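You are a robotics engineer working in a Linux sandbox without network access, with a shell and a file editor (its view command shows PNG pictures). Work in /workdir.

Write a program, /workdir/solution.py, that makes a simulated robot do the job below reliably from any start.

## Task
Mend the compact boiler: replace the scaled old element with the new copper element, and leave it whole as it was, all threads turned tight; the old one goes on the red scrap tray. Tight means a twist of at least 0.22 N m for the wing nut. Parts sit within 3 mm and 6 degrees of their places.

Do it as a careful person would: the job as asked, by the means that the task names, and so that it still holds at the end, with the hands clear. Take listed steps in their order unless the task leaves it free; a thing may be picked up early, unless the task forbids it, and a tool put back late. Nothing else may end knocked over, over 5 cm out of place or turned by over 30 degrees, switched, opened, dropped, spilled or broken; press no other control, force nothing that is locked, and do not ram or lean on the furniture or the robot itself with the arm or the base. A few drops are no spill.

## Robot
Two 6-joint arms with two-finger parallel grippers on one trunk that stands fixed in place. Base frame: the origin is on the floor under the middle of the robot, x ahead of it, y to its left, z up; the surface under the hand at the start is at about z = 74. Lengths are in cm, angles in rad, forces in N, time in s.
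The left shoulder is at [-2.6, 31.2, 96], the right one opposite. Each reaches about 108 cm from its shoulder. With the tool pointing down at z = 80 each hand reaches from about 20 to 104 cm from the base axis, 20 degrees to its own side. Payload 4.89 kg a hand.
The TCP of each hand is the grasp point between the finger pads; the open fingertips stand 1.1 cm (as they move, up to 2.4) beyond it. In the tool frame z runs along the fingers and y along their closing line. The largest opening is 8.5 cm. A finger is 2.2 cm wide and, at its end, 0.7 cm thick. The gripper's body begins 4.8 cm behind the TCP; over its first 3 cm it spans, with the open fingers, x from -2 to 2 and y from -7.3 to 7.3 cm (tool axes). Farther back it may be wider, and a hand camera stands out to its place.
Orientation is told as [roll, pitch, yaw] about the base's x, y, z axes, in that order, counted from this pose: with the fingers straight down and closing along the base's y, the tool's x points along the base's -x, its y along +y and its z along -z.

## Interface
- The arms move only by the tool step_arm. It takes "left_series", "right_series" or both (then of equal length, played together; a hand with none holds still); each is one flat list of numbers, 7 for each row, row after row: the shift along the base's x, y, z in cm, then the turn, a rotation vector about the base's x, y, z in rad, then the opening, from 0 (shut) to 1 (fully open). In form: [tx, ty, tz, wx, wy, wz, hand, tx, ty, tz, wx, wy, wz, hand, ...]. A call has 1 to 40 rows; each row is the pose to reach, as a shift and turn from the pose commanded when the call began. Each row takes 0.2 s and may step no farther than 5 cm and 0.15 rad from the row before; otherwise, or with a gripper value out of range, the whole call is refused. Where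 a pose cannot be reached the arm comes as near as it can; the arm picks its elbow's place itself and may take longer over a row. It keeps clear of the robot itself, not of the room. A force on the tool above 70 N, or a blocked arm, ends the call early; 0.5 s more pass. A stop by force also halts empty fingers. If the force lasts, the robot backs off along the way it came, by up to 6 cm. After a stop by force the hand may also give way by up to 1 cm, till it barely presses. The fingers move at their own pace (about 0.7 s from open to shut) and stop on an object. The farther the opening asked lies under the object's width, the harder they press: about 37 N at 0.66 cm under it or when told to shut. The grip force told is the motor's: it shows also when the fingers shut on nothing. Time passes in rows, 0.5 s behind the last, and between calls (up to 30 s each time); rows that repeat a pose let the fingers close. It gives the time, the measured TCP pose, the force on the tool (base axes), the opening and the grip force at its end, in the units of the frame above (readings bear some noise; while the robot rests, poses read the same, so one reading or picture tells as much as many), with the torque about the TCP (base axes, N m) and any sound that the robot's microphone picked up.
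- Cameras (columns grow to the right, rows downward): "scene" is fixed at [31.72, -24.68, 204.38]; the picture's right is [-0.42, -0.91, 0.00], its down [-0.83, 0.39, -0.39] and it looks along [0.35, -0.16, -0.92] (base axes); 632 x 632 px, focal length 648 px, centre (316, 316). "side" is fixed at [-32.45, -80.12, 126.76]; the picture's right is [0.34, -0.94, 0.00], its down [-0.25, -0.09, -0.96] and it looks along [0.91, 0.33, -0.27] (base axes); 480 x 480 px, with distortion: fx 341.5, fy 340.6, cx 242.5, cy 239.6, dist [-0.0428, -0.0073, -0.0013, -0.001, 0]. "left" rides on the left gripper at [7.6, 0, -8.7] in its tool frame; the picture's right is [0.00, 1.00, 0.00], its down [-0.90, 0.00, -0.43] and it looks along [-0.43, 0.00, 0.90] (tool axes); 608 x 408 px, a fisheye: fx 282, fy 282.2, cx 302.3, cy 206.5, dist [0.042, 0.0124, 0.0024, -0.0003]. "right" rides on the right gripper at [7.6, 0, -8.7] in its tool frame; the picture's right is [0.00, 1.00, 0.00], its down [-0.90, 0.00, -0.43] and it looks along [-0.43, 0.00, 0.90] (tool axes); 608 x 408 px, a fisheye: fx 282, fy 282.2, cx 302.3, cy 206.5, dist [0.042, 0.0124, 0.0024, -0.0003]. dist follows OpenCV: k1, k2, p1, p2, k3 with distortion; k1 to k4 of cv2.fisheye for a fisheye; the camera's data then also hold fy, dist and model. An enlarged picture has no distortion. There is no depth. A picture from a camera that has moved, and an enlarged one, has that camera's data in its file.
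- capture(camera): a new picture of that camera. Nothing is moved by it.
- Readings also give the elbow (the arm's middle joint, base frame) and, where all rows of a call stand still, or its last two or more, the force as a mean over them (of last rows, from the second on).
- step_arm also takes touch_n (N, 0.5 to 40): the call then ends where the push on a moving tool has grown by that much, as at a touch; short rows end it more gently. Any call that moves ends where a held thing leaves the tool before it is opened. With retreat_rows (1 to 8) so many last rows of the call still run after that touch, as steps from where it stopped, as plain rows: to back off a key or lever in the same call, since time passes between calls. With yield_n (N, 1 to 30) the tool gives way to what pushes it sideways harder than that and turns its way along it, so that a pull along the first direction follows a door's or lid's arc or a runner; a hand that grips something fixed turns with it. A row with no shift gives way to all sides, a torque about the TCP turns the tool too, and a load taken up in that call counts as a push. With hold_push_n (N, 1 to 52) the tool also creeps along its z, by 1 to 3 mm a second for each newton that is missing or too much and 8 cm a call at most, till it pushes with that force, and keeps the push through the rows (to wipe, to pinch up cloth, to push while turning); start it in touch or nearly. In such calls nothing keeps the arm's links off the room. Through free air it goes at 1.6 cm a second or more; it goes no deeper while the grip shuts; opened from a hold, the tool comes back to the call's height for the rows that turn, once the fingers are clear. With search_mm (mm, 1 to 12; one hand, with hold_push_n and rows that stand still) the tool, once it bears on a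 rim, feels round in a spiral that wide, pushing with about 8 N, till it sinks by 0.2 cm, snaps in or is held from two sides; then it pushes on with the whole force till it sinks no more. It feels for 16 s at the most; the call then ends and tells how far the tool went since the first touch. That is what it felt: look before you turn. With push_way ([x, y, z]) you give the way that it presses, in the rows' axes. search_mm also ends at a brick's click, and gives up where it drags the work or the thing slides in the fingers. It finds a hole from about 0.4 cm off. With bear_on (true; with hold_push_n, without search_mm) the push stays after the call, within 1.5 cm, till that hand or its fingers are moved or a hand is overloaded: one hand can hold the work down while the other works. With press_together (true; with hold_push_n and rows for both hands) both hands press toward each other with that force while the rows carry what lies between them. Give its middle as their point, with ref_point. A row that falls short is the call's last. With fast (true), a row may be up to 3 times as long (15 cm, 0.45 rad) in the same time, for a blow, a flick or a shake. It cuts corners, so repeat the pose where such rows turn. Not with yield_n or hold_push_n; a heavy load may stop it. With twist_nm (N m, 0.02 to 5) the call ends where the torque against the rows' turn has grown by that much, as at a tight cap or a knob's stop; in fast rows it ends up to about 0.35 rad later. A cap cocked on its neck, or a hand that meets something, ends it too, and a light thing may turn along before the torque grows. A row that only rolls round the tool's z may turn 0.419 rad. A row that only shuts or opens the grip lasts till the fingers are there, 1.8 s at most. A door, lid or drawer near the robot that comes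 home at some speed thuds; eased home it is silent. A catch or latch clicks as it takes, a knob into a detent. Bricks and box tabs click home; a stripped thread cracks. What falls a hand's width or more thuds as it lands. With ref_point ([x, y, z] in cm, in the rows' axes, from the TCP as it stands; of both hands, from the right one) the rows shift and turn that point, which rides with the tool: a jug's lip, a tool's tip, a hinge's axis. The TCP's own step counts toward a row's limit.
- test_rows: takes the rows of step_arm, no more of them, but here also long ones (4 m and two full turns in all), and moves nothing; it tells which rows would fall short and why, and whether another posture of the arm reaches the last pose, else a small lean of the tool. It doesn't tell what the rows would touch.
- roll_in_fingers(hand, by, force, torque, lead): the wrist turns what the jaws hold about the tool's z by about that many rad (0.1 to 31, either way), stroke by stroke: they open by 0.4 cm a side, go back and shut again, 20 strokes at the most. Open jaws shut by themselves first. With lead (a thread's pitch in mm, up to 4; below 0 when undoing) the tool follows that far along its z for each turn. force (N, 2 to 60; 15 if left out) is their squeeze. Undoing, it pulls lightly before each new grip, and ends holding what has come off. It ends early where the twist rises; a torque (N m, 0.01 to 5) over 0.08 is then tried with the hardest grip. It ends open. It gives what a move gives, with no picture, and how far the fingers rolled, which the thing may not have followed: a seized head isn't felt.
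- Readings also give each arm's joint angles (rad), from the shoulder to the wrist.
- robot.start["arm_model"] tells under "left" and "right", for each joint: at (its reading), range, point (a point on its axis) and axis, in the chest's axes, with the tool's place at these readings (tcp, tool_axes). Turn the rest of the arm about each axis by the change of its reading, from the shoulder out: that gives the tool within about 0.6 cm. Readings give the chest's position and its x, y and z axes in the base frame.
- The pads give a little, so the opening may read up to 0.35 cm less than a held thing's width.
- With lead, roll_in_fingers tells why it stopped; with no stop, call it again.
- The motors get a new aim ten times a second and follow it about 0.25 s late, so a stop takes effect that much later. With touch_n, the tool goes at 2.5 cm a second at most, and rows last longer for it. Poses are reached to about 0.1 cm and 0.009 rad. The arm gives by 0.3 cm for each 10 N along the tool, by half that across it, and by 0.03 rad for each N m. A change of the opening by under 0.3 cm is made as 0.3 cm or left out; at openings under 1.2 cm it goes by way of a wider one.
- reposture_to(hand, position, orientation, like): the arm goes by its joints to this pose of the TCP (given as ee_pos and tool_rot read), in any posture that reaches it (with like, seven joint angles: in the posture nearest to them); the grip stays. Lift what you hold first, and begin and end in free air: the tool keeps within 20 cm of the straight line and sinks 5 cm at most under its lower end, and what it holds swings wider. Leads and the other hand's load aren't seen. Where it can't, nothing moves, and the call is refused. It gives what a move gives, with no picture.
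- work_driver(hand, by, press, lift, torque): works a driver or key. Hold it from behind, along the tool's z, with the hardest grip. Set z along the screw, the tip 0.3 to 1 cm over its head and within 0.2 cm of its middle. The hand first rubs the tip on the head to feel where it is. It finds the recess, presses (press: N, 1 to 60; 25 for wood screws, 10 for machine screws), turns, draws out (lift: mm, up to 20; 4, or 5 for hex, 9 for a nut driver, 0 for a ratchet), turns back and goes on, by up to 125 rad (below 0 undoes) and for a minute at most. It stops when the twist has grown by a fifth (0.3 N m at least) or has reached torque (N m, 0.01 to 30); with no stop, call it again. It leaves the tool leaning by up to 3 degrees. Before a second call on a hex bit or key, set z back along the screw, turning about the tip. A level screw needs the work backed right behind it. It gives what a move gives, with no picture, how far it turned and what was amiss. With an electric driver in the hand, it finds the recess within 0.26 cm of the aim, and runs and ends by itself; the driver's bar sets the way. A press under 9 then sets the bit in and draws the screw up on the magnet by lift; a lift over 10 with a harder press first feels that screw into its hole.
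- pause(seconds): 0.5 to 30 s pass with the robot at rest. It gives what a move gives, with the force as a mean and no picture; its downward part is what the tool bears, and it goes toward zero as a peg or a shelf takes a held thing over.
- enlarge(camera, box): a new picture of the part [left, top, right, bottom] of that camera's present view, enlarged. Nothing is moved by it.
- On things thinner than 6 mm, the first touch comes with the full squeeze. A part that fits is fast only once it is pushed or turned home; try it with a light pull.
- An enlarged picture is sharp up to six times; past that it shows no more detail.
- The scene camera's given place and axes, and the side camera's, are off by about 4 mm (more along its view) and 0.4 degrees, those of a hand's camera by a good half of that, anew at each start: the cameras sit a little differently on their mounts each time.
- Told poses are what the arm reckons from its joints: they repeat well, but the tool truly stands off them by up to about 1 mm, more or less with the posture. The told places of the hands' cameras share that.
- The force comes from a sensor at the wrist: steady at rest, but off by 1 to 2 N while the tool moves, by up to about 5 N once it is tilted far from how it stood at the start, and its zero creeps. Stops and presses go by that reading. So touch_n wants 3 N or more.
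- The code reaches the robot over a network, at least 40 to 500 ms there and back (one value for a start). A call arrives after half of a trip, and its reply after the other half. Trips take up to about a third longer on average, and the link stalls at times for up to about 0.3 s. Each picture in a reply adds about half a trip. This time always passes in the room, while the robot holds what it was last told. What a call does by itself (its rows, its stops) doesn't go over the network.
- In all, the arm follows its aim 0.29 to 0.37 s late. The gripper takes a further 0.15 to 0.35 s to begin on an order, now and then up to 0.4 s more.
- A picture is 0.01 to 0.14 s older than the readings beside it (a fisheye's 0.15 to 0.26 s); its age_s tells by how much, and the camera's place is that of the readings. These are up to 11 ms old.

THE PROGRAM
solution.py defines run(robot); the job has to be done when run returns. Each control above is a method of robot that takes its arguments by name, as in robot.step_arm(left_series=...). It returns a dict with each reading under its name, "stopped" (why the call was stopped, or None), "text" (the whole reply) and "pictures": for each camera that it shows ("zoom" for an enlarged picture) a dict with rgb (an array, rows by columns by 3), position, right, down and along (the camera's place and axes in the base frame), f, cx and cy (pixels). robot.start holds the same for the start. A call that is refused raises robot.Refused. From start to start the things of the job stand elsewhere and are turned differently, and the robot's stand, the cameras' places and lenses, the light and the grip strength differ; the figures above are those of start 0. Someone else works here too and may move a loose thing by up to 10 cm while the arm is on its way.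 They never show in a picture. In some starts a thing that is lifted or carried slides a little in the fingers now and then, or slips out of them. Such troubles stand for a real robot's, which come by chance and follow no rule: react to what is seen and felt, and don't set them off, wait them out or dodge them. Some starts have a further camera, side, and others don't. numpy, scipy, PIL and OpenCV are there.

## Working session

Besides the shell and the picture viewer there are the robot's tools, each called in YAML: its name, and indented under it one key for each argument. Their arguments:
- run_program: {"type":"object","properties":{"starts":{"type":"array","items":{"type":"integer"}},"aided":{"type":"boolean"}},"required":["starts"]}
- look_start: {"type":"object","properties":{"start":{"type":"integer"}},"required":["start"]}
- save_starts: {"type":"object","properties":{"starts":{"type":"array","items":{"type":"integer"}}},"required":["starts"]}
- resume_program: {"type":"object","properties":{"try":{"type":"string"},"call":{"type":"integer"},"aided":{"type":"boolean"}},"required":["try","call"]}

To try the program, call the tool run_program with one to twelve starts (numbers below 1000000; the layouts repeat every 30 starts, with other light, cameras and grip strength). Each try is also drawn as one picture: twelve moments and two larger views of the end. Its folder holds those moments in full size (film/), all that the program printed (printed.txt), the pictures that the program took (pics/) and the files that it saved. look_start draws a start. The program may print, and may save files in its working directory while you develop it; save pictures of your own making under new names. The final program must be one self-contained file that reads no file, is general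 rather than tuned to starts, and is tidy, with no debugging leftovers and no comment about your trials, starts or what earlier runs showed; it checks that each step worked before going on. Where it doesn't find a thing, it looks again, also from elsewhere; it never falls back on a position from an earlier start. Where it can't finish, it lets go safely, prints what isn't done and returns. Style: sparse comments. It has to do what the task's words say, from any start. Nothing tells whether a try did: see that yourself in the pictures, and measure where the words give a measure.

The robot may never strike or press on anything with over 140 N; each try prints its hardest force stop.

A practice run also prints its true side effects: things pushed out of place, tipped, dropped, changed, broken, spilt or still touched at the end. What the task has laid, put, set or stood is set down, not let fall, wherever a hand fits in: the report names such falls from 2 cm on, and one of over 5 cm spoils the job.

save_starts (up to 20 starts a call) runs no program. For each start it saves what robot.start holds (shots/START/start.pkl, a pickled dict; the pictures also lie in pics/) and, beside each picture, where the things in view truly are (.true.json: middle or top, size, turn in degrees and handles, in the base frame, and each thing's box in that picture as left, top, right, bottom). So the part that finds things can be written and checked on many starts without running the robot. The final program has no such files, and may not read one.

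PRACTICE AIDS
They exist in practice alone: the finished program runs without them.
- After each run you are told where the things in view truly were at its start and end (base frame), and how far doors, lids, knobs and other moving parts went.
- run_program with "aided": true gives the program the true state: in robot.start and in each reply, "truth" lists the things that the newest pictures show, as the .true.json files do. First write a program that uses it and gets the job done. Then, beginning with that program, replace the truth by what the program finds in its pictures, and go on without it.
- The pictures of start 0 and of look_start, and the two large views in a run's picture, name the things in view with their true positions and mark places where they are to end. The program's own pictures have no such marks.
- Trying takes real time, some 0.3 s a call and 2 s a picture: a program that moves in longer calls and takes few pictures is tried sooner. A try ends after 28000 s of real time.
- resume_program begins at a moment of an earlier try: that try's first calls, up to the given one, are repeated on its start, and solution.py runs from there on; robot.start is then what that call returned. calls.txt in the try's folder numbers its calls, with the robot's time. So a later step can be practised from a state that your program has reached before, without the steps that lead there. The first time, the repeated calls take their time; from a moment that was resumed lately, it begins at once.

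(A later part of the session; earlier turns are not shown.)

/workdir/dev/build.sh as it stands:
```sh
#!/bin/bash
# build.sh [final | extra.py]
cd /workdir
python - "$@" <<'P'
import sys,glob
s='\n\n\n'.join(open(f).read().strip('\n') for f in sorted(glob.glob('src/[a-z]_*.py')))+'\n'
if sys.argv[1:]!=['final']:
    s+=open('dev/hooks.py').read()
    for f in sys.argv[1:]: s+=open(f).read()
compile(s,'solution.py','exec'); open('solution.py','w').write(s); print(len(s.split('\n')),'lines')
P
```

```bash
cd /workdir && cat src/h_job.py
```

```text
# ---------------------------------------------------------------- the job

PITCH, THREAD, TIGHT, STIFFNESS, ATTEMPTS = 0.125, 0.8, 0.36, 17, 10
FIRST_SPIN, LAST_SPIN = 2.85, 2.85 - math.pi


class Spanner:
    """Rows that work a wing nut by its hub, told by the last joint's angle. The hand leans where the nut is far off."""

    def __init__(self, arm, T):
        self.arm = arm
        self.leaning = attitude(arm.eased(tool([*T[:2, 3], NUT_SEAT + 3.8], 0)))[1]
        self.base = T[:3, 3].copy()
        self.straight = arm.posture(tool(self.base + 2.6 * Z, 0, self.leaning)).swing
        self.wings = yaw_of(T) + math.pi / 2 - self.straight
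        self.idle_force = self.idle_torque = 0.0

    def pull(self):
        return self.idle_force - self.arm.force[2]

    def twist(self):
        return self.arm.torque[2] - self.idle_torque

    def nut(self, spin):
        return flat(*self.base, self.straight + spin - math.pi / 2)

    def at(self, spin, lift=0.0):
        hub = self.base + Z * (0.6 + 1.2 * np.linalg.norm(self.leaning) + lift)
        return self.arm.eased(tool(hub, self.straight + spin, self.leaning) @ flat(0, 0, -2.0))

    def roll(self, first, last, jaw, lift=0.0, step=0.4):
        spins = np.linspace(first, last, max(1, math.ceil(abs(last - first) / step)) + 1)
        return [(self.at(spin, lift), jaw) for spin in spins[1:]]

    def stroke(self, first, last, step):
        self.base[2] = max(self.base[2] + PITCH * (last - first) / (2 * math.pi), NUT_SEAT)
        return self.roll(first, last, 0, step=step)

    def regrip(self, first, last):
        """Lets go, turns the hand above the wings, and takes the hub again."""
        rise = [(self.at(first, lift), NUT_GAP) for lift in (0, 1.5, 2.2)]
        sink = [(self.at(last, lift), NUT_GAP) for lift in (2.2, 0.7, 0, 0, 0)]
        return [(self.at(first), 0), *rise, *self.roll(first, last, NUT_GAP, 2.2), *sink, (self.at(last), 0)]


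class Job(Bench):
    def survey(self):
        for arm in self.arms:
            arm.follow(arm.sweep(arm.pose, arm.home), 3.5)
        stances = [flat(0, 0, 0, yaw) for yaw in np.arange(-1.0, 0.8, 0.06)]
        finds = []
        for camera in sorted(self.robot.start['pictures'], key=lambda name: name != 'scene'):
            view = View(self.robot.capture(camera=camera)['pictures'][camera])
            finds += [fit(BENCH, T, [view], [2, 2, 0.4, 0, 0, 0.06], 2.0)
                      for T in search(BENCH, stances, grid((85, 0, 0), (24, 54), 1.5), 1.5, [view], 6)]
            T, seen = best(finds)
            if seen > 0.46:
                break
        self.board.T = self.boiler.T = flat(*T[:2, 3], 0, yaw_of(T))
        for part in self.cover, *self.nuts, self.frame, self.old, self.thermostat:
            part.T, part.fixed = site(part.seats[0]), True
        self.use(max(self.arms, key=lambda arm: arm.posture(self.boiler.T @ tool(100 * Z, 0)).slack))
        self.tray.T = self.board.T @ flat(0, 26.5, BOARD_TOP)
        self.new.T = self.board.T @ flat(2, -26, BOARD_TOP + 9.2)

    def find(self, *things):
        for thing in things:
            if thing.seen and thing in self.doubts:
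                self.spot(thing, 0)
            self.doubts.discard(thing)
        for thing in sorted(things, key=lambda thing: -thing.shape.radius):
            if not thing.seen:
                self.locate(thing)

    def suspect(self, point):
        """Has the loose parts near this point looked at again."""
        self.doubts.update(part for part in self.parts if not part.fixed and part is not self.arm.part
                           and np.linalg.norm((part.middle() - point)[:2]) < 12 + part.shape.radius)

    def close_on(self, part, goal, grip, out):
        """Comes in round the part and shuts the fingers; gives the force reading from before."""
        arm = self.arm
        arm.approach([shifted(goal, 0.6 * out)], 1.0)
        if arm.approach([shifted(goal, 0.2 * out), goal], touch_n=6) and gap(arm.pose, goal)[0] > 0.3:
            part.seen = False
            raise Trouble(f'the fingers met something on their way to the {part.name}')
        unloaded = arm.force[2]
        arm.set_jaw(0)
        if arm.width < 0.12 or (abs(arm.width - grip.width) > 0.4 and grip.cost < ROUGH):
            part.seen = False
            raise Trouble(f'the fingers missed the {part.name}')
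        return unloaded

    def pick(self, part, grip):
        arm, before, lift = self.arm, part.T, part.lift(part.T)
        out = self.way_out(arm, part.T @ grip.pose, grip.opening, self.scenery())[1]
        self.travel(shifted(part.T @ grip.pose, out), grip.opening)
        if not self.check(part) or differ(before, part.T, 0.6, 0.15):
            raise Trouble(f'the {part.name} is not where it was')
        part.misses.append(grip.pose)
        unloaded = self.close_on(part, part.T @ grip.pose, grip, out)
        arm.part, arm.grip, arm.held, part.fixed = part, grip._replace(width=arm.width), inv(grip.pose), False
        if arm.nudge(Z * 3, 0.4) or unloaded - arm.force[2] > 12:
            arm.part, part.fixed = None, bool(place_under(part.T, part.seats))
            arm.go(part.T @ grip.pose, 1.0)
            raise Trouble(f'the {part.name} does not come away')
        if lift > 3:
            arm.nudge(Z * (lift - 3), 1.0)
        part.misses.clear()

    def engage(self, nut, lowest):
        """Takes the nut on its stud by the hub, with the last joint less than half a turn above that angle."""
        self.turn_to(nut.middle() + 3 * Z, 0.3)
        arm, spanner = self.arm, Spanner(self.arm, nut.T)
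        self.travel(spanner.at(lowest + QUARTER, 4), NUT_GAP)
        if not (self.check(nut) and nut.seated()):
            nut.seen = False
            raise Trouble(f'the {nut.name} is not seen on its stud')
        spanner = Spanner(arm, nut.T)
        first = (spanner.wings - lowest) % math.pi + lowest
        arm.play(spanner.roll(lowest + QUARTER, first, NUT_GAP, 4))
        spanner.idle_torque = arm.torque[2]
        spanner.idle_force = self.close_on(nut, spanner.at(first), nut.grips[0], 4 * Z)
        arm.aim = spanner.at(first)
        return spanner, first

    def unscrew(self, nut):
        """Half turns, each with a light pull at its end, till the nut comes away."""
        spanner, first = self.engage(nut, -FIRST_SPIN)
        arm, last = self.arm, -LAST_SPIN
        rows = spanner.stroke(first, last, 0.2)
        for _ in range(26):
            stopped = arm.play(rows + [(spanner.at(last, 0.4), 0)] * 3)
            nut.T = spanner.nut(last)
            if stopped or abs(arm.width - HUB) > 0.5:
                break
            if spanner.pull() < 3:
                held = inv(spanner.at(last)) @ nut.T
                if not arm.nudge(Z * 0.7, 0.2, touch_n=5):
                    arm.part, arm.grip, arm.held, nut.fixed = nut, nut.grips[0], held, False
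                    arm.nudge(Z * 2, 0.5)
                    return
                arm.aim = shifted(arm.pose, Z * spanner.pull() / STIFFNESS)
            rows = spanner.regrip(last, -FIRST_SPIN) + spanner.stroke(-FIRST_SPIN, last, 0.4)
        raise Trouble(f'the {nut.name} does not come off')

    def start_thread(self, nut, stud):
        """Gives the held nut that rests on its stud a first turn."""
        arm = self.arm
        arm.nudge(-0.2 * Z)
        turn = [turned(arm.aim, -Z * angle, stud) for angle in np.arange(0, math.pi, 0.14)]
        arm.follow([arm.aim, *itertools.takewhile(arm.reaches, turn)])
        T = arm.pose @ arm.held
        nut.T = flat(*stud[:2], min(T[2, 3], NUT_SEAT + THREAD), yaw_of(T))

    def tighten(self, nut):
        """Half turns till the twist rises, then small steps till it is tight."""
        self.find(nut)
        if not nut.fixed:
            self.bring(nut, nut.seats)
        spanner, first = self.engage(nut, LAST_SPIN)
        arm = self.arm
        for _ in range(24):
            last = LAST_SPIN
            if arm.play(spanner.stroke(first, last, 0.4 if spanner.base[2] > NUT_SEAT + 0.25 else 0.15), twist_nm=0.12):
                last = wrap(attitude(arm.pose)[0] - spanner.straight)
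                while last > -2.7 and spanner.twist() < TIGHT:
                    last -= 0.1
                    arm.play([(spanner.at(last), 0)])
            nut.T = spanner.nut(last)
            if spanner.twist() >= TIGHT or abs(arm.width - HUB) > 0.5:
                break
            first = last + math.pi
            arm.play(spanner.regrip(last, first))
        tight = spanner.twist() >= TIGHT and nut.T[2, 3] < NUT_SEAT + THREAD / 2
        self.back_off()
        if not tight:
            self.bring(nut, nut.seats)
            raise Trouble(f'the {nut.name} did not get tight')
        nut.T[2, 3] = NUT_SEAT

    def height_over(self, place):
        return (self.arm.pose @ self.arm.held - site(place))[2, 3]

    def lower(self, place):
        """Lines the held part up over the place and lowers it till it touches; tells whether it got there."""
        arm = self.arm

        def over(height):
            return shifted(site(place) @ inv(arm.held), Z * height)

        self.travel(over(place.stops[0]))
        for height, lower in zip(place.stops, place.stops[1:] or (1.0,)):
            for _ in range(3):
                aimed = over(height)
                self.check_grip()
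                if place.base is not self.board and not self.check(place.base):
                    raise Trouble(f'the {place.base.name} is not where it was')
                if differ(aimed, over(height), 3.0, 0.25):
                    raise Trouble(f'the {arm.part.name} has shifted against its place')
                if not differ(aimed, over(height), 0.5, 0.05):
                    break
                arm.aim = arm.pose
                arm.go(over(height), 1.0)
            if arm.approach([over(lower + 0.6), over(lower)][len(place.stops) < 2:], touch_n=5):
                return False
        arm.approach([over(-0.8)], 0.25 if place.stops[-1] < 3 else 0.5, touch_n=3.5)
        if self.height_over(place) > place.play and len(place.stops) > 1:
            arm.play([(arm.aim, 0)] * 3, hold_push_n=8, search_mm=3, push_way=[0, 0, -1])
        return self.height_over(place) < place.play

    def press(self, part):
        """Pushes on the part's top with shut fingertips, harder and harder, till it snaps in."""
        arm = self.arm
        top = apply(part.T, Z * (part.shape.high[2] + fingertip(0)))
        arm.go(tool(top + Z, attitude(arm.pose)[0]), 1.0)
        arm.set_jaw(0)
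        unloaded = arm.force[2]
        arm.nudge(-1.8 * Z, 0.25, touch_n=4)
        for _ in range(9):
            if 'snap' in arm.sounds or arm.force[2] - unloaded > 50:
                break
            arm.nudge(-0.45 * Z, 0.25, hold=0)
        arm.nudge(Z * (3 + (arm.force[2] - unloaded) / STIFFNESS), 1.0)
        arm.set_jaw(part.grips[0].opening)
        if 'snap' not in arm.sounds:
            raise Trouble(f'the {part.name} does not snap in')

    def put(self, place):
        arm, part, grip = self.arm, self.arm.part, self.arm.grip
        fasten = among(place, part.seats)
        arm.sounds.clear()
        if not self.lower(place):
            arm.aim = arm.pose
            arm.nudge(Z * max(place.stops[0] - self.height_over(place), 0), 0.7)
            self.suspect(part.middle())
            raise Trouble(f'the {part.name} does not go into its place')
        T, goal = arm.pose @ arm.held, site(place)
        part.T = shifted(turned(T, -lean(T[:3, :3] @ goal[2, :3]), T[:3, 3]), Z * (goal - T)[2, 3])
        if fasten and part.fastening == 'thread':
            self.start_thread(part, goal[:3, 3])
        arm.part, part.fixed = None, fasten
        self.back_off(grip.opening)
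        if fasten and part.fastening == 'snap' and 'snap' not in arm.sounds:
            self.press(part)
        part.seen = grip.cost < MAKESHIFT and tilt(goal) < 0.1 and self.check(part)
        self.find(part)
        if differ(part.T, goal, 2.5, np.inf) or tilt(inv(goal) @ part.T) > 0.3 or part.fixed != fasten:
            raise Trouble(f'the {part.name} has not stayed where it was put')
        if fasten and not part.fastening and self.check(self.boiler) and differ(part.T, site(place), 0.22, 0.07):
            raise Trouble(f'the {part.name} sits askew')

    def back_off(self, opening=None):
        """Opens fingers that carry nothing, and draws them back."""
        arm = self.arm
        if arm and not arm.part:
            arm.aim = arm.pose
            if arm.jaw == 0:
                arm.set_jaw(opening or min(WIDE, max(arm.width + 1.3, NUT_GAP)))
            arm.aim = arm.pose
            arm.nudge(self.way_out(arm, arm.pose, arm.jaw, self.scenery())[1], 1.0, touch_n=10)

    def let_go(self):
        """Sets down what the hand still holds, and takes the hand away."""
        arm = self.arm
        try:
            if arm.part:
                self.put(self.way(arm.part, arm.part.spots).place)
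        except Trouble:
            if arm.part:
                arm.nudge(-40 * Z, 0.5, touch_n=4)
                arm.part = None
        self.back_off()
        self.withdraw()

    def way(self, part, places):
        """Straight to the places if that can be done, a part to be refitted the way round it was; else by a station."""
        held = self.arm.part is part
        stations = [part.spots, *(self.beds(part, R) for R in part.sides if held or tilt(R) < max(tilt(part.T) - 0.3, 0.1))]
        stations.append(self.beds(part, part.T[:3, :3]))
        choices = [(places, ()), *((station, [places, *stations[:rank]]) for rank, station in enumerate(stations))]
        choices += [(station, ()) for station in (stations if held else stations[:-1])]
        choices += [(stations[-1], (), True)]
        way = next(filter(None, (self.plan(part, *choice) for choice in choices)), None)
        if not way:
            part.seen = held
            raise Trouble(f'no hand can move the {part.name}')
        return way

    def bring(self, part, places):
        """Takes the part to one of the places, by way of stations where need be."""
        for _ in range(5):
            self.find(self.boiler, *self.parts, places[0].base)
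            if part.fixed and part.fastening == 'thread':
                self.unscrew(part)
            elif self.arm.part is not part:
                arm, grip, _ = self.way(part, places)
                self.use(arm)
                self.pick(part, grip)
            place = self.way(part, places).place
            self.put(place)
            if among(place, places):
                return
        raise Trouble(f'the {part.name} cannot be turned the right way up')

    def remove(self, part):
        self.bring(part, part.spots)

    def refit(self, part):
        self.bring(part, part.seats)

    def renew(self):
        self.refit(self.new)
        turn = flat(0, 0, 0, yaw_of(inv(self.new.T) @ self.boiler.T))
        self.thermostat.seats = [seat._replace(base=self.new, pose=turn @ seat.pose) for seat in self.thermostat.seats]

    def free_tube(self):
        self.find(self.new)
        if not self.plan(self.thermostat, self.thermostat.spots):
            self.remove(self.new)

    def review(self):
        self.doubts.update([self.tray, self.old])
        self.find(self.tray, self.old)
        if np.abs(apply(inv(self.tray.T), self.old.middle())[:2]).max() > 7:
            self.bring(self.old, self.scrap)

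    def steps(self):
        yield 'find the boiler', self.survey
        yield 'take the cover off', self.remove, self.cover
        yield 'find the new element', self.locate, self.new
        yield 'make room at the tube', self.free_tube
        for part in self.thermostat, *self.nuts, self.frame:
            yield f'take the {part.name} off', self.remove, part
        yield 'put the old element on the scrap tray', self.bring, self.old, self.scrap
        yield 'fit the new element', self.renew
        yield 'fit the clamp frame', self.refit, self.frame
        for nut in self.nuts:
            yield f'screw the {nut.name} on', self.tighten, nut
        yield f'tighten the {self.nuts[0].name} once more', self.tighten, self.nuts[0]
        for part in self.thermostat, self.cover:
            yield f'fit the {part.name}', self.refit, part
        yield 'see that the old element is still on the tray', self.review
        yield 'take the hands away', self.withdraw

    def persist(self, action, *things):
        for _ in range(ATTEMPTS - 1):
            try:
                return action(*things)
            except (Trouble, self.robot.Refused) as trouble:
                print(f'Trying again: {trouble}.')
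                self.back_off()
                for part in self.parts:
                    if not part.seen:
                        self.suspect(part.middle())
        return action(*things)


def run(robot):
    job = Job(robot)
    steps = list(job.steps())
    for index, (_, *step) in enumerate(steps):
        try:
            job.persist(*step)
        except (Trouble, robot.Refused) as trouble:
            print(f'Stopped: {trouble}. Not done: {"; ".join(name for name, *_ in steps[index:])}.')
            with contextlib.suppress(Trouble, robot.Refused):
                if job.arm:
                    job.let_go()
            return
    print('The boiler is mended.')
```

```bash
cd /workdir && cat dev/mock.py
```

```text
"""Kinematic dry run of the whole job on the known layouts: no pictures, no contact."""
import sys,json,time; sys.path.insert(0,'/workdir/dev')
import lib; from lib import *
from scipy.spatial.transform import Rotation as Rot
def truths(n):
    seen={}
    for f in glob.glob(f'/workdir/shots/{n}/pics/*.true.json'):
        d=json.load(open(f))
        for t in (d if isinstance(d,list) else d.get('things',d.get('truth',[]))): seen[t['name']]=t
    return seen
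class Robot:
    class Refused(Exception): pass
    def __init__(s,n):
        s.start=pickle.load(open(f'/workdir/shots/{n}/start.pkl','rb')); s.t=0; s.job=None
        s.T={k:pose(s.start[k+'_ee_pos'],Rot.from_euler('xyz',s.start[k+'_tool_rot']).as_matrix()@DOWN) for k in('left','right')}
        s.w={'left':8.5,'right':8.5}; s.tq=0
    def step_arm(s,left_series=None,right_series=None,**kw):
        k='left' if left_series else 'right'; rows=np.array(left_series or right_series).reshape(-1,7); assert len(rows)<=40
        arm=s.job.arms[k=='right']; last=T0=s.T[k]; stopped=None
        for r in rows:
            T=pose(T0[:3,3]+r[:3],rot(r[3:6])@T0[:3,:3]); d,a=gap(T,last)
            w=rotvec(T[:3,:3]@last[:3,:3].T)
            assert d<=5 and (a<=0.15 or (a<=0.419 and np.linalg.norm(np.cross(w,T[:3,2]))<0.03)),(d,a)
            p=arm.posture(T); assert p.slack>0.05 and abs(p.spin)<3.03,(p.slack,p.spin)
            assert abs(p.spin-arm.posture(last).spin)<1
            s.t+=0.2; last=T
            if 'touch_n' in kw and arm.part and getattr(s,'floor',None) is not None and (T@arm.held)[2,3]<s.floor+0.02: stopped='touch'; last=shifted(T,Z*(s.floor-(T@arm.held)[2,3])); break
        s.t+=0.8; s.T[k]=last; fz=0
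        if getattr(s,'pulls',0)>0 and len(rows)>4 and r[6]==0: s.pulls-=1; fz=-6
        if 'twist_nm' in kw:
            s.turns-=1
            if s.turns==0: stopped='twist'; s.tq=0.15
        elif s.tq: s.tq+=0.09
        s.w[k]=r[6]*8.5 if r[6]>0 else s.gw
        return {k+'_ee_pos':last[:3,3].copy(),k+'_tool_rot':Rot.from_matrix(last[:3,:3]@DOWN).as_euler('xyz'),k+'_ft_force':[0,0,fz],k+'_ft_torque':[0,0,s.tq],k+'_opening':s.w[k],'text':'heard: snap','stopped':stopped}
class Dry(Job):
    def calibrate(s):
        for turn in -1.3,0,1.3: s.face(apply(s.boiler.T,(-1,0,92)),30 if s.cover.fixed else 23,turn)
        s.move_boiler(s.boiler.T); s.arm.gauges.add(SHUT_BOILER if s.cover.fixed else BOILER)
    def check(s,t,reach=0): t.seen=True; return True
    def check_grip(s): return True
    def locate(s,t):
        s.turn_to(t.middle()+8*Z,8); assert s.face(t.middle(),31,0)
        if t is s.new and s.newT is not None: t.T=s.newT; s.newT=None
        t.seen=True
    def pick(s,part,grip):
        s.robot.gw=grip.width; s.robot.floor=None; s.p0=s.arm.posture(part.T@grip.pose); s.l0=np.linalg.norm(attitude(part.T@grip.pose)[1]); super().pick(part,grip)
    def lower(s,place):
        s.robot.floor=site(place)[2,3]; r=super().lower(place); s.robot.floor=None
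        a=s.arm; p=a.posture(a.pose); L=inv(s.board.T)@site(place)
        print(f"   {a.part.name:15s} {a.side:5s} pick lean {s.l0:.2f} spin {s.p0.spin:5.2f} slack {s.p0.slack:4.1f} | put ({L[0,3]:.1f},{L[1,3]:.1f}) tilt {tilt(L):.1f} lean {np.linalg.norm(attitude(a.pose)[1]):.2f} spin {p.spin:5.2f} slack {p.slack:4.1f} w {a.grip.width}") if VERB else None
        return r
    def engage(s,nut,lowest): s.robot.gw=1.47; s.robot.floor=None; s.robot.tq=0; return super().engage(nut,lowest)
    def unscrew(s,nut):
        s.robot.pulls=4; super().unscrew(nut); s.p0=s.arm.posture(s.arm.pose); s.l0=np.linalg.norm(attitude(s.arm.pose)[1])
    def tighten(s,nut): s.robot.turns=3; super().tighten(nut); s.robot.tq=0
def setup(n,newT=None):
    tr=truths(n); R=Robot(n); j=Dry(R); R.job=j
    B=flat(*tr['service cover']['centre'][:2],0,math.radians(tr['service cover']['yaw']+90))
    e=tr['new copper element']
    if newT is not None: j.newT=B@newT
    elif e['tilt']>40: j.newT=B@flat(11,-27.5,75.2,0)@j.new.standing(j.new.sides[0])
    else: j.newT=flat(*e['centre'][:2],84.4,math.radians(e['yaw']+90))
    R.capture=lambda camera:{'pictures':R.start['pictures']}
    lib.search=lambda *a:[B]; lib.fit=lambda s,T,*a,**k:(T,0.7)
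    return j,B
def dry(n,newT=None):
    j,B=setup(n,newT); t0=time.time(); print('layout',n,'new at',(inv(B)@j.newT)[:3,3])
    for name,step,*a in j.steps():
        try: step(*a)
        except Trouble as e: print('   FAIL',name,e); return False
    print(f'   ok sim {j.robot.t:.0f}s cpu {time.time()-t0:.1f}s'); return True
VERB=True
if __name__=='__main__':
    for n in map(int,sys.argv[1:]): dry(n)
```

```bash
cd /workdir && export OMP_NUM_THREADS=1; (timeout 550 python dev/mock.py 0 1 2 3 4 5 6 7 > /tmp/m1.txt 2>&1 &) ; timeout 550 python dev/mock.py 8 9 10 11 12 13 14 > /tmp/m2.txt 2>&1; sleep 20; cat /tmp/m1.txt /tmp/m2.txt | grep -v "pick lean"
```

```text
layout 0 new at [  9.892 -27.377  84.4  ]
   ok sim 549s cpu 3.5s
layout 1 new at [  7.406 -26.824  84.4  ]
   ok sim 560s cpu 3.7s
layout 2 new at [ 11.    -27.5    84.393]
   ok sim 678s cpu 4.4s
layout 3 new at [  9.145 -28.113  84.4  ]
   ok sim 569s cpu 3.8s
layout 4 new at [ -5.333 -27.803  84.4  ]
   ok sim 558s cpu 4.1s
layout 5 new at [ 10.245 -29.761  84.4  ]
   ok sim 558s cpu 3.6s
layout 6 new at [  6.355 -27.634  84.4  ]
   ok sim 558s cpu 3.6s
layout 7 new at [ 10.407 -27.913  84.4  ]
   ok sim 594s cpu 3.7s
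layout 8 new at [  9.127 -28.036  84.4  ]
   ok sim 563s cpu 3.8s
layout 9 new at [ 10.993 -27.227  84.4  ]
   ok sim 551s cpu 4.2s
layout 10 new at [ -5.102 -26.938  84.4  ]
   ok sim 642s cpu 4.7s
layout 11 new at [  6.314 -26.438  84.4  ]
   ok sim 563s cpu 4.8s
layout 12 new at [ 11.391 -29.136  84.4  ]
   ok sim 594s cpu 4.2s
layout 13 new at [ -7.645 -28.715  84.4  ]
   ok sim 571s cpu 8.1s
layout 14 new at [ -6.108 -27.992  84.4  ]
   ok sim 579s cpu 9.3s
```

```bash
cd /workdir && cp -r src dev/src_018 && dev/build.sh
```

```text
1681 lines
```

run_program:
  starts: [32,7,35,36,40,44]
  aided: true

```text
start 32: the program ran to its end; ended at 1183 s after 407 calls; force stops 0; side effects: none; picture: runs/018_start32/film.png
truly, at the start (base frame, cm): new copper element middle [88.9, -29.5, 79.2], turned -2.0 degrees; service cover middle [82.7, -0.9, 93.6], turned -103.0 degrees; red scrap tray top [88.9, 24.8, 75.6], turned -103.0 degrees
truly, at the end (base frame, cm): new copper element middle [82.7, -0.9, 87.1], turned 76.0 degrees; service cover middle [82.7, -0.9, 93.6], turned -104.0 degrees; scaled old element middle [89.0, 24.9, 81.6], turned -43.0 degrees; red scrap tray top [88.9, 24.8, 75.6], turned -103.0 degrees
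[407 1182.4] The boiler is mended.

start 7: the program ran to its end; ended at 1014 s after 370 calls; force stops 0; side effects: none; picture: runs/018_start7/film.png
truly, at the start (base frame, cm): new copper element middle [99.4, -6.6, 81.2], turned -134.0 degrees; service cover middle [86.6, 20.3, 93.6], turned -85.0 degrees; red scrap tray top [84.2, 46.7, 75.6], turned -85.0 degrees; scrap tray middle [84.2, 46.7, 76.7], turned -85.0 degrees
truly, at the end (base frame, cm): new copper element middle [86.6, 20.3, 87.1], turned -86.0 degrees; service cover middle [86.6, 20.3, 93.6], turned -85.0 degrees; scaled old element middle [84.3, 46.6, 81.6], turned -25.0 degrees; red scrap tray top [84.2, 46.7, 75.6], turned -85.0 degrees
[370 1014.3] The boiler is mended.

start 35: the program ran to its end; ended at 994 s after 360 calls; force stops 0; side effects: none; picture: runs/018_start35/film.png
truly, at the start (base frame, cm): new copper element middle [94.1, -12.6, 81.2], turned 104.0 degrees; service cover middle [84.9, 17.5, 93.6], turned -92.0 degrees; red scrap tray top [86.0, 44.0, 75.6], turned -92.0 degrees
truly, at the end (base frame, cm): new copper element middle [84.9, 17.5, 87.1], turned 89.0 degrees; service cover middle [84.9, 17.5, 93.6], turned -92.0 degrees; scaled old element middle [86.0, 43.8, 81.6], turned -32.0 degrees; red scrap tray top [86.0, 44.0, 75.6], turned -92.0 degrees
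[360 993.8] The boiler is mended.

start 36: the program ran to its end; ended at 959 s after 357 calls; force stops 0; side effects: none; picture: runs/018_start36/film.png
truly, at the start (base frame, cm): new copper element middle [92.2, -3.1, 81.4], turned -61.0 degrees; service cover middle [81.6, 23.2, 93.6], turned -81.0 degrees; red scrap tray top [77.5, 49.4, 75.6], turned -81.0 degrees
truly, at the end (base frame, cm): new copper element middle [81.6, 23.2, 87.1], turned -81.0 degrees; service cover middle [81.6, 23.2, 93.6], turned -81.0 degrees; scaled old element middle [77.6, 49.4, 81.6], turned -21.0 degrees; red scrap tray top [77.5, 49.4, 75.6], turned -81.0 degrees
[357 959.4] The boiler is mended.

start 40: the program ran to its end; ended at 1084 s after 376 calls; force stops 0; side effects: none; picture: runs/018_start40/film.png
truly, at the start (base frame, cm): new copper element middle [69.7, -31.1, 81.2], turned 10.0 degrees; service cover middle [81.6, -6.5, 93.6], turned -105.0 degrees; red scrap tray top [88.4, 19.1, 75.6], turned -105.0 degrees
truly, at the end (base frame, cm): new copper element middle [81.6, -6.5, 87.1], turned 75.0 degrees; clamp frame middle [81.7, -6.5, 91.5], turned -105.0 degrees; wing nut middle [83.7, 1.0, 92.2], turned -2.0 degrees; wing nut middle [79.7, -14.0, 92.2], turned 0.0 degrees; stem thermostat middle [81.7, -6.5, 90.2], turned -106.0 degrees; service cover middle [81.7, -6.5, 93.6], turned -103.0 degrees; scaled old element middle [88.4, 19.0, 81.6], turned -74.0 degrees; red scrap tray top [88.4, 19.1, 75.6], turned -105.0 degrees
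[376 1083.5] The boiler is mended.

start 44: the program ran to its end; ended at 957 s after 379 calls; force stops 0; side effects: none; picture: runs/018_start44/film.png
truly, at the start (base frame, cm): new copper element middle [75.8, -7.1, 81.2], turned -138.0 degrees; service cover middle [84.8, 20.1, 93.6], turned -96.0 degrees; red scrap tray top [87.6, 46.5, 75.6], turned -96.0 degrees
truly, at the end (base frame, cm): new copper element middle [84.8, 20.2, 87.1], turned -97.0 degrees; service cover middle [84.8, 20.1, 93.6], turned -97.0 degrees; scaled old element middle [87.4, 46.3, 81.6], turned -126.0 degrees; red scrap tray top [87.7, 46.5, 75.6], turned -96.0 degrees
[379 957.4] The boiler is mended.
```

```bash
cd /workdir; for d in runs/018_*; do echo == $d; cat $d/printed.txt | cut -c1-200; ls $d | tr '\n' ' '; echo; done; du -sh runs; df -h . | tail -1
```

```text
== runs/018_start32
[407 1182.4] The boiler is mended.
calls.txt film film.png fits.pkl log.txt pics printed.txt solution.py 
== runs/018_start35
[360 993.8] The boiler is mended.
calls.txt film film.png fits.pkl log.txt pics printed.txt solution.py 
== runs/018_start36
[357 959.4] The boiler is mended.
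calls.txt film film.png fits.pkl log.txt pics printed.txt solution.py 
== runs/018_start40
[376 1083.5] The boiler is mended.
calls.txt film film.png fits.pkl log.txt pics printed.txt solution.py 
== runs/018_start44
[379 957.4] The boiler is mended.
calls.txt film film.png fits.pkl log.txt pics printed.txt solution.py 
== runs/018_start7
[370 1014.3] The boiler is mended.
calls.txt film film.png fits.pkl log.txt pics printed.txt solution.py 
793M	runs
/dev/vda        252G  2.4G   79G   3% /
```

View /workdir/runs/018_start40/film.png

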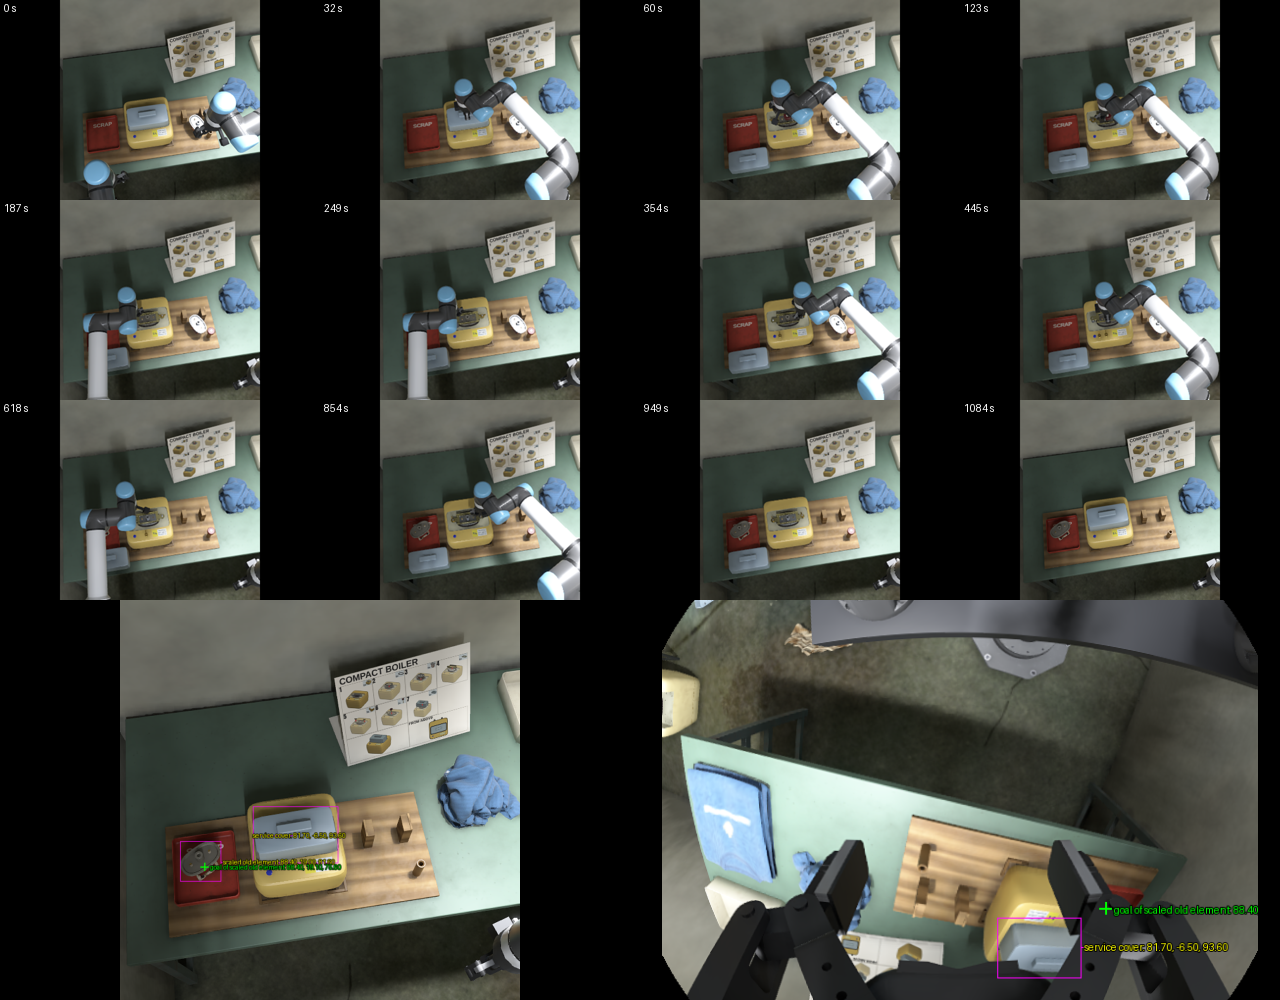

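run_program:
  starts: [60,61,62,63,64,65,66,68,69,71,72,73]
  aided: true

```text
start 60: the program ran to its end; ended at 1026 s after 354 calls; force stops 0; side effects: none; picture: runs/019_start60/film.png
truly, at the start (base frame, cm): new copper element middle [73.3, -59.2, 81.2], turned -171.0 degrees; service cover middle [80.9, -31.1, 93.6], turned -125.0 degrees; red scrap tray top [95.9, -9.3, 75.6], turned -125.0 degrees
truly, at the end (base frame, cm): new copper element middle [80.9, -31.2, 87.1], turned -125.0 degrees; service cover middle [80.9, -31.2, 93.6], turned -125.0 degrees; scaled old element middle [92.9, -9.3, 81.6], turned -124.0 degrees; red scrap tray top [96.0, -9.3, 75.6], turned -125.0 degrees
[354 1026.2] The boiler is mended.

start 61: the program ran to its end; ended at 1009 s after 379 calls; force stops 0; side effects: none; picture: runs/019_start61/film.png
truly, at the start (base frame, cm): new copper element middle [96.5, -5.8, 81.2], turned 107.0 degrees; service cover middle [87.7, 20.6, 93.6], turned -87.0 degrees; red scrap tray top [86.3, 47.1, 75.6], turned -87.0 degrees
truly, at the end (base frame, cm): new copper element middle [87.8, 20.5, 87.1], turned 93.0 degrees; service cover middle [87.8, 20.6, 93.6], turned -87.0 degrees; scaled old element middle [86.4, 47.0, 81.6], turned -27.0 degrees; red scrap tray top [86.3, 47.1, 75.6], turned -87.0 degrees
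[166 479.3] Trying again: the new element sits askew.
[267 720.3] Trying again: the right wing nut slipped out of the fingers.
[379 1009.1] The boiler is mended.

start 62: the program ran to its end; ended at 1262 s after 408 calls; force stops 0; side effects: none; picture: runs/019_start62/film.png
truly, at the start (base frame, cm): new copper element middle [88.9, -29.5, 79.2], turned -2.0 degrees; service cover middle [82.7, -0.9, 93.6], turned -103.0 degrees; red scrap tray top [88.9, 24.8, 75.6], turned -103.0 degrees; compact boiler middle [83.7, -1.2, 83.9], turned -103.0 degrees
truly, at the end (base frame, cm): new copper element middle [82.8, -1.0, 87.1], turned 76.0 degrees; service cover middle [82.7, -1.0, 93.6], turned -102.0 degrees; scaled old element middle [89.1, 24.7, 81.6], turned -44.0 degrees; red scrap tray top [88.9, 24.8, 75.6], turned -103.0 degrees
[408 1261.5] The boiler is mended.

start 63: the program ran to its end; ended at 1003 s after 363 calls; force stops 0; side effects: none; picture: runs/019_start63/film.png
truly, at the start (base frame, cm): new copper element middle [85.5, -41.3, 81.2], turned 91.0 degrees; service cover middle [82.4, -11.9, 93.6], turned -102.0 degrees; red scrap tray top [88.1, 14.0, 75.6], turned -102.0 degrees; compact boiler middle [83.3, -12.1, 83.9], turned -102.0 degrees
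truly, at the end (base frame, cm): new copper element middle [82.5, -11.9, 87.1], turned 77.0 degrees; service cover middle [82.4, -11.8, 93.6], turned -102.0 degrees; scaled old element middle [85.2, 12.9, 81.6], turned -103.0 degrees; red scrap tray top [88.1, 14.0, 75.6], turned -102.0 degrees
[363 1003.0] The boiler is mended.

start 64: the program ran to its end; ended at 921 s after 358 calls; force stops 0; side effects: none; picture: runs/019_start64/film.png
truly, at the start (base frame, cm): new copper element middle [74.5, -16.6, 81.2], turned 101.0 degrees; service cover middle [80.8, 11.0, 93.6], turned -92.0 degrees; red scrap tray top [81.9, 37.5, 75.6], turned -92.0 degrees
truly, at the end (base frame, cm): new copper element middle [80.8, 11.0, 87.1], turned 88.0 degrees; service cover middle [80.8, 11.0, 93.6], turned -93.0 degrees; scaled old element middle [82.0, 37.3, 81.6], turned -33.0 degrees; red scrap tray top [82.0, 37.5, 75.6], turned -92.0 degrees
[358 920.8] The boiler is mended.

start 65: the program ran to its end; ended at 908 s after 354 calls; force stops 0; side effects: none; picture: runs/019_start65/film.png
truly, at the start (base frame, cm): new copper element middle [94.1, -12.6, 81.2], turned 104.0 degrees; service cover middle [84.9, 17.5, 93.6], turned -92.0 degrees; red scrap tray top [86.0, 44.0, 75.6], turned -92.0 degrees
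truly, at the end (base frame, cm): new copper element middle [85.0, 17.5, 87.1], turned 88.0 degrees; service cover middle [85.0, 17.5, 93.6], turned -92.0 degrees; scaled old element middle [86.1, 43.8, 81.6], turned -32.0 degrees; red scrap tray top [86.0, 43.9, 75.6], turned -92.0 degrees
[354 908.2] The boiler is mended.

start 66: the program ran to its end; ended at 982 s after 362 calls; force stops 0; side effects: none; picture: runs/019_start66/film.png
truly, at the start (base frame, cm): new copper element middle [92.2, -3.1, 81.4], turned -61.0 degrees; service cover middle [81.6, 23.2, 93.6], turned -81.0 degrees; red scrap tray top [77.5, 49.4, 75.6], turned -81.0 degrees
truly, at the end (base frame, cm): new copper element middle [81.7, 23.1, 87.1], turned -81.0 degrees; service cover middle [81.7, 23.1, 93.6], turned -81.0 degrees; scaled old element middle [77.7, 49.4, 81.6], turned -21.0 degrees; red scrap tray top [77.6, 49.4, 75.6], turned -81.0 degrees
[362 982.1] The boiler is mended.

start 68: the program ran to its end; ended at 1010 s after 381 calls; force stops 0; side effects: none; picture: runs/019_start68/film.png
truly, at the start (base frame, cm): new copper element middle [90.1, -2.5, 81.3], turned 28.0 degrees; service cover middle [80.0, 25.2, 93.6], turned -88.0 degrees; red scrap tray top [78.9, 51.7, 75.6], turned -88.0 degrees
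truly, at the end (base frame, cm): new copper element middle [80.1, 25.2, 87.1], turned 92.0 degrees; service cover middle [80.1, 25.2, 93.6], turned -88.0 degrees; scaled old element middle [79.0, 51.5, 81.6], turned -28.0 degrees; red scrap tray top [78.9, 51.7, 75.6], turned -88.0 degrees
[45 132.9] Trying again: the thermostat slipped out of the fingers.
[381 1010.1] The boiler is mended.

start 69: the program ran to its end; ended at 1086 s after 401 calls; force stops 0; side effects: none; picture: runs/019_start69/film.png
truly, at the start (base frame, cm): new copper element middle [79.5, -51.5, 81.2], turned 113.0 degrees; service cover middle [84.0, -22.5, 93.6], turned -121.0 degrees; red scrap tray top [97.7, 0.2, 75.6], turned -121.0 degrees
truly, at the end (base frame, cm): new copper element middle [84.0, -22.5, 87.1], turned 59.0 degrees; service cover middle [84.1, -22.5, 93.6], turned -121.0 degrees; scaled old element middle [94.6, -0.1, 81.6], turned -121.0 degrees; red scrap tray top [97.7, 0.2, 75.6], turned -121.0 degrees
[155 466.6] Trying again: the new element slipped out of the fingers.
[401 1086.0] The boiler is mended.

start 71: the program ran to its end; ended at 1024 s after 375 calls; force stops 0; side effects: none; picture: runs/019_start71/film.png
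truly, at the start (base frame, cm): new copper element middle [90.5, -11.3, 81.2], turned -179.0 degrees; service cover middle [88.4, 15.8, 93.6], turned -99.0 degrees; red scrap tray top [92.6, 41.9, 75.6], turned -99.0 degrees
truly, at the end (base frame, cm): new copper element middle [88.4, 15.7, 87.1], turned -100.0 degrees; service cover middle [88.4, 15.8, 93.6], turned -100.0 degrees; scaled old element middle [92.6, 41.7, 81.6], turned -129.0 degrees; red scrap tray top [92.6, 41.9, 75.6], turned -99.0 degrees
[136 434.1] Trying again: the fingers met something on their way to the old element.
[375 1023.9] The boiler is mended.

start 72: the program ran to its end; ended at 979 s after 363 calls; force stops 0; side effects: none; picture: runs/019_start72/film.png
truly, at the start (base frame, cm): new copper element middle [94.1, -17.1, 81.2], turned 4.0 degrees; service cover middle [81.2, 11.4, 93.6], turned -87.0 degrees; red scrap tray top [79.7, 37.8, 75.6], turned -87.0 degrees
truly, at the end (base frame, cm): new copper element middle [81.4, 11.3, 87.1], turned 94.0 degrees; service cover middle [81.3, 11.3, 93.6], turned -87.0 degrees; scaled old element middle [79.7, 37.6, 81.6], turned -27.0 degrees; red scrap tray top [79.7, 37.8, 75.6], turned -87.0 degrees
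[363 979.3] The boiler is mended.

start 73: the program ran to its end; ended at 1000 s after 371 calls; force stops 0; side effects: none; picture: runs/019_start73/film.png
truly, at the start (base frame, cm): new copper element middle [66.0, -40.3, 81.2], turned -90.0 degrees; service cover middle [87.7, -20.0, 93.6], turned -122.0 degrees; red scrap tray top [101.8, 2.4, 75.6], turned -122.0 degrees
truly, at the end (base frame, cm): new copper element middle [87.8, -19.9, 87.1], turned -122.0 degrees; service cover middle [87.7, -20.0, 93.6], turned -122.0 degrees; scaled old element middle [98.8, 2.1, 81.6], turned -124.0 degrees; red scrap tray top [101.8, 2.4, 75.6], turned -122.0 degrees
[371 1000.2] The boiler is mended.
```

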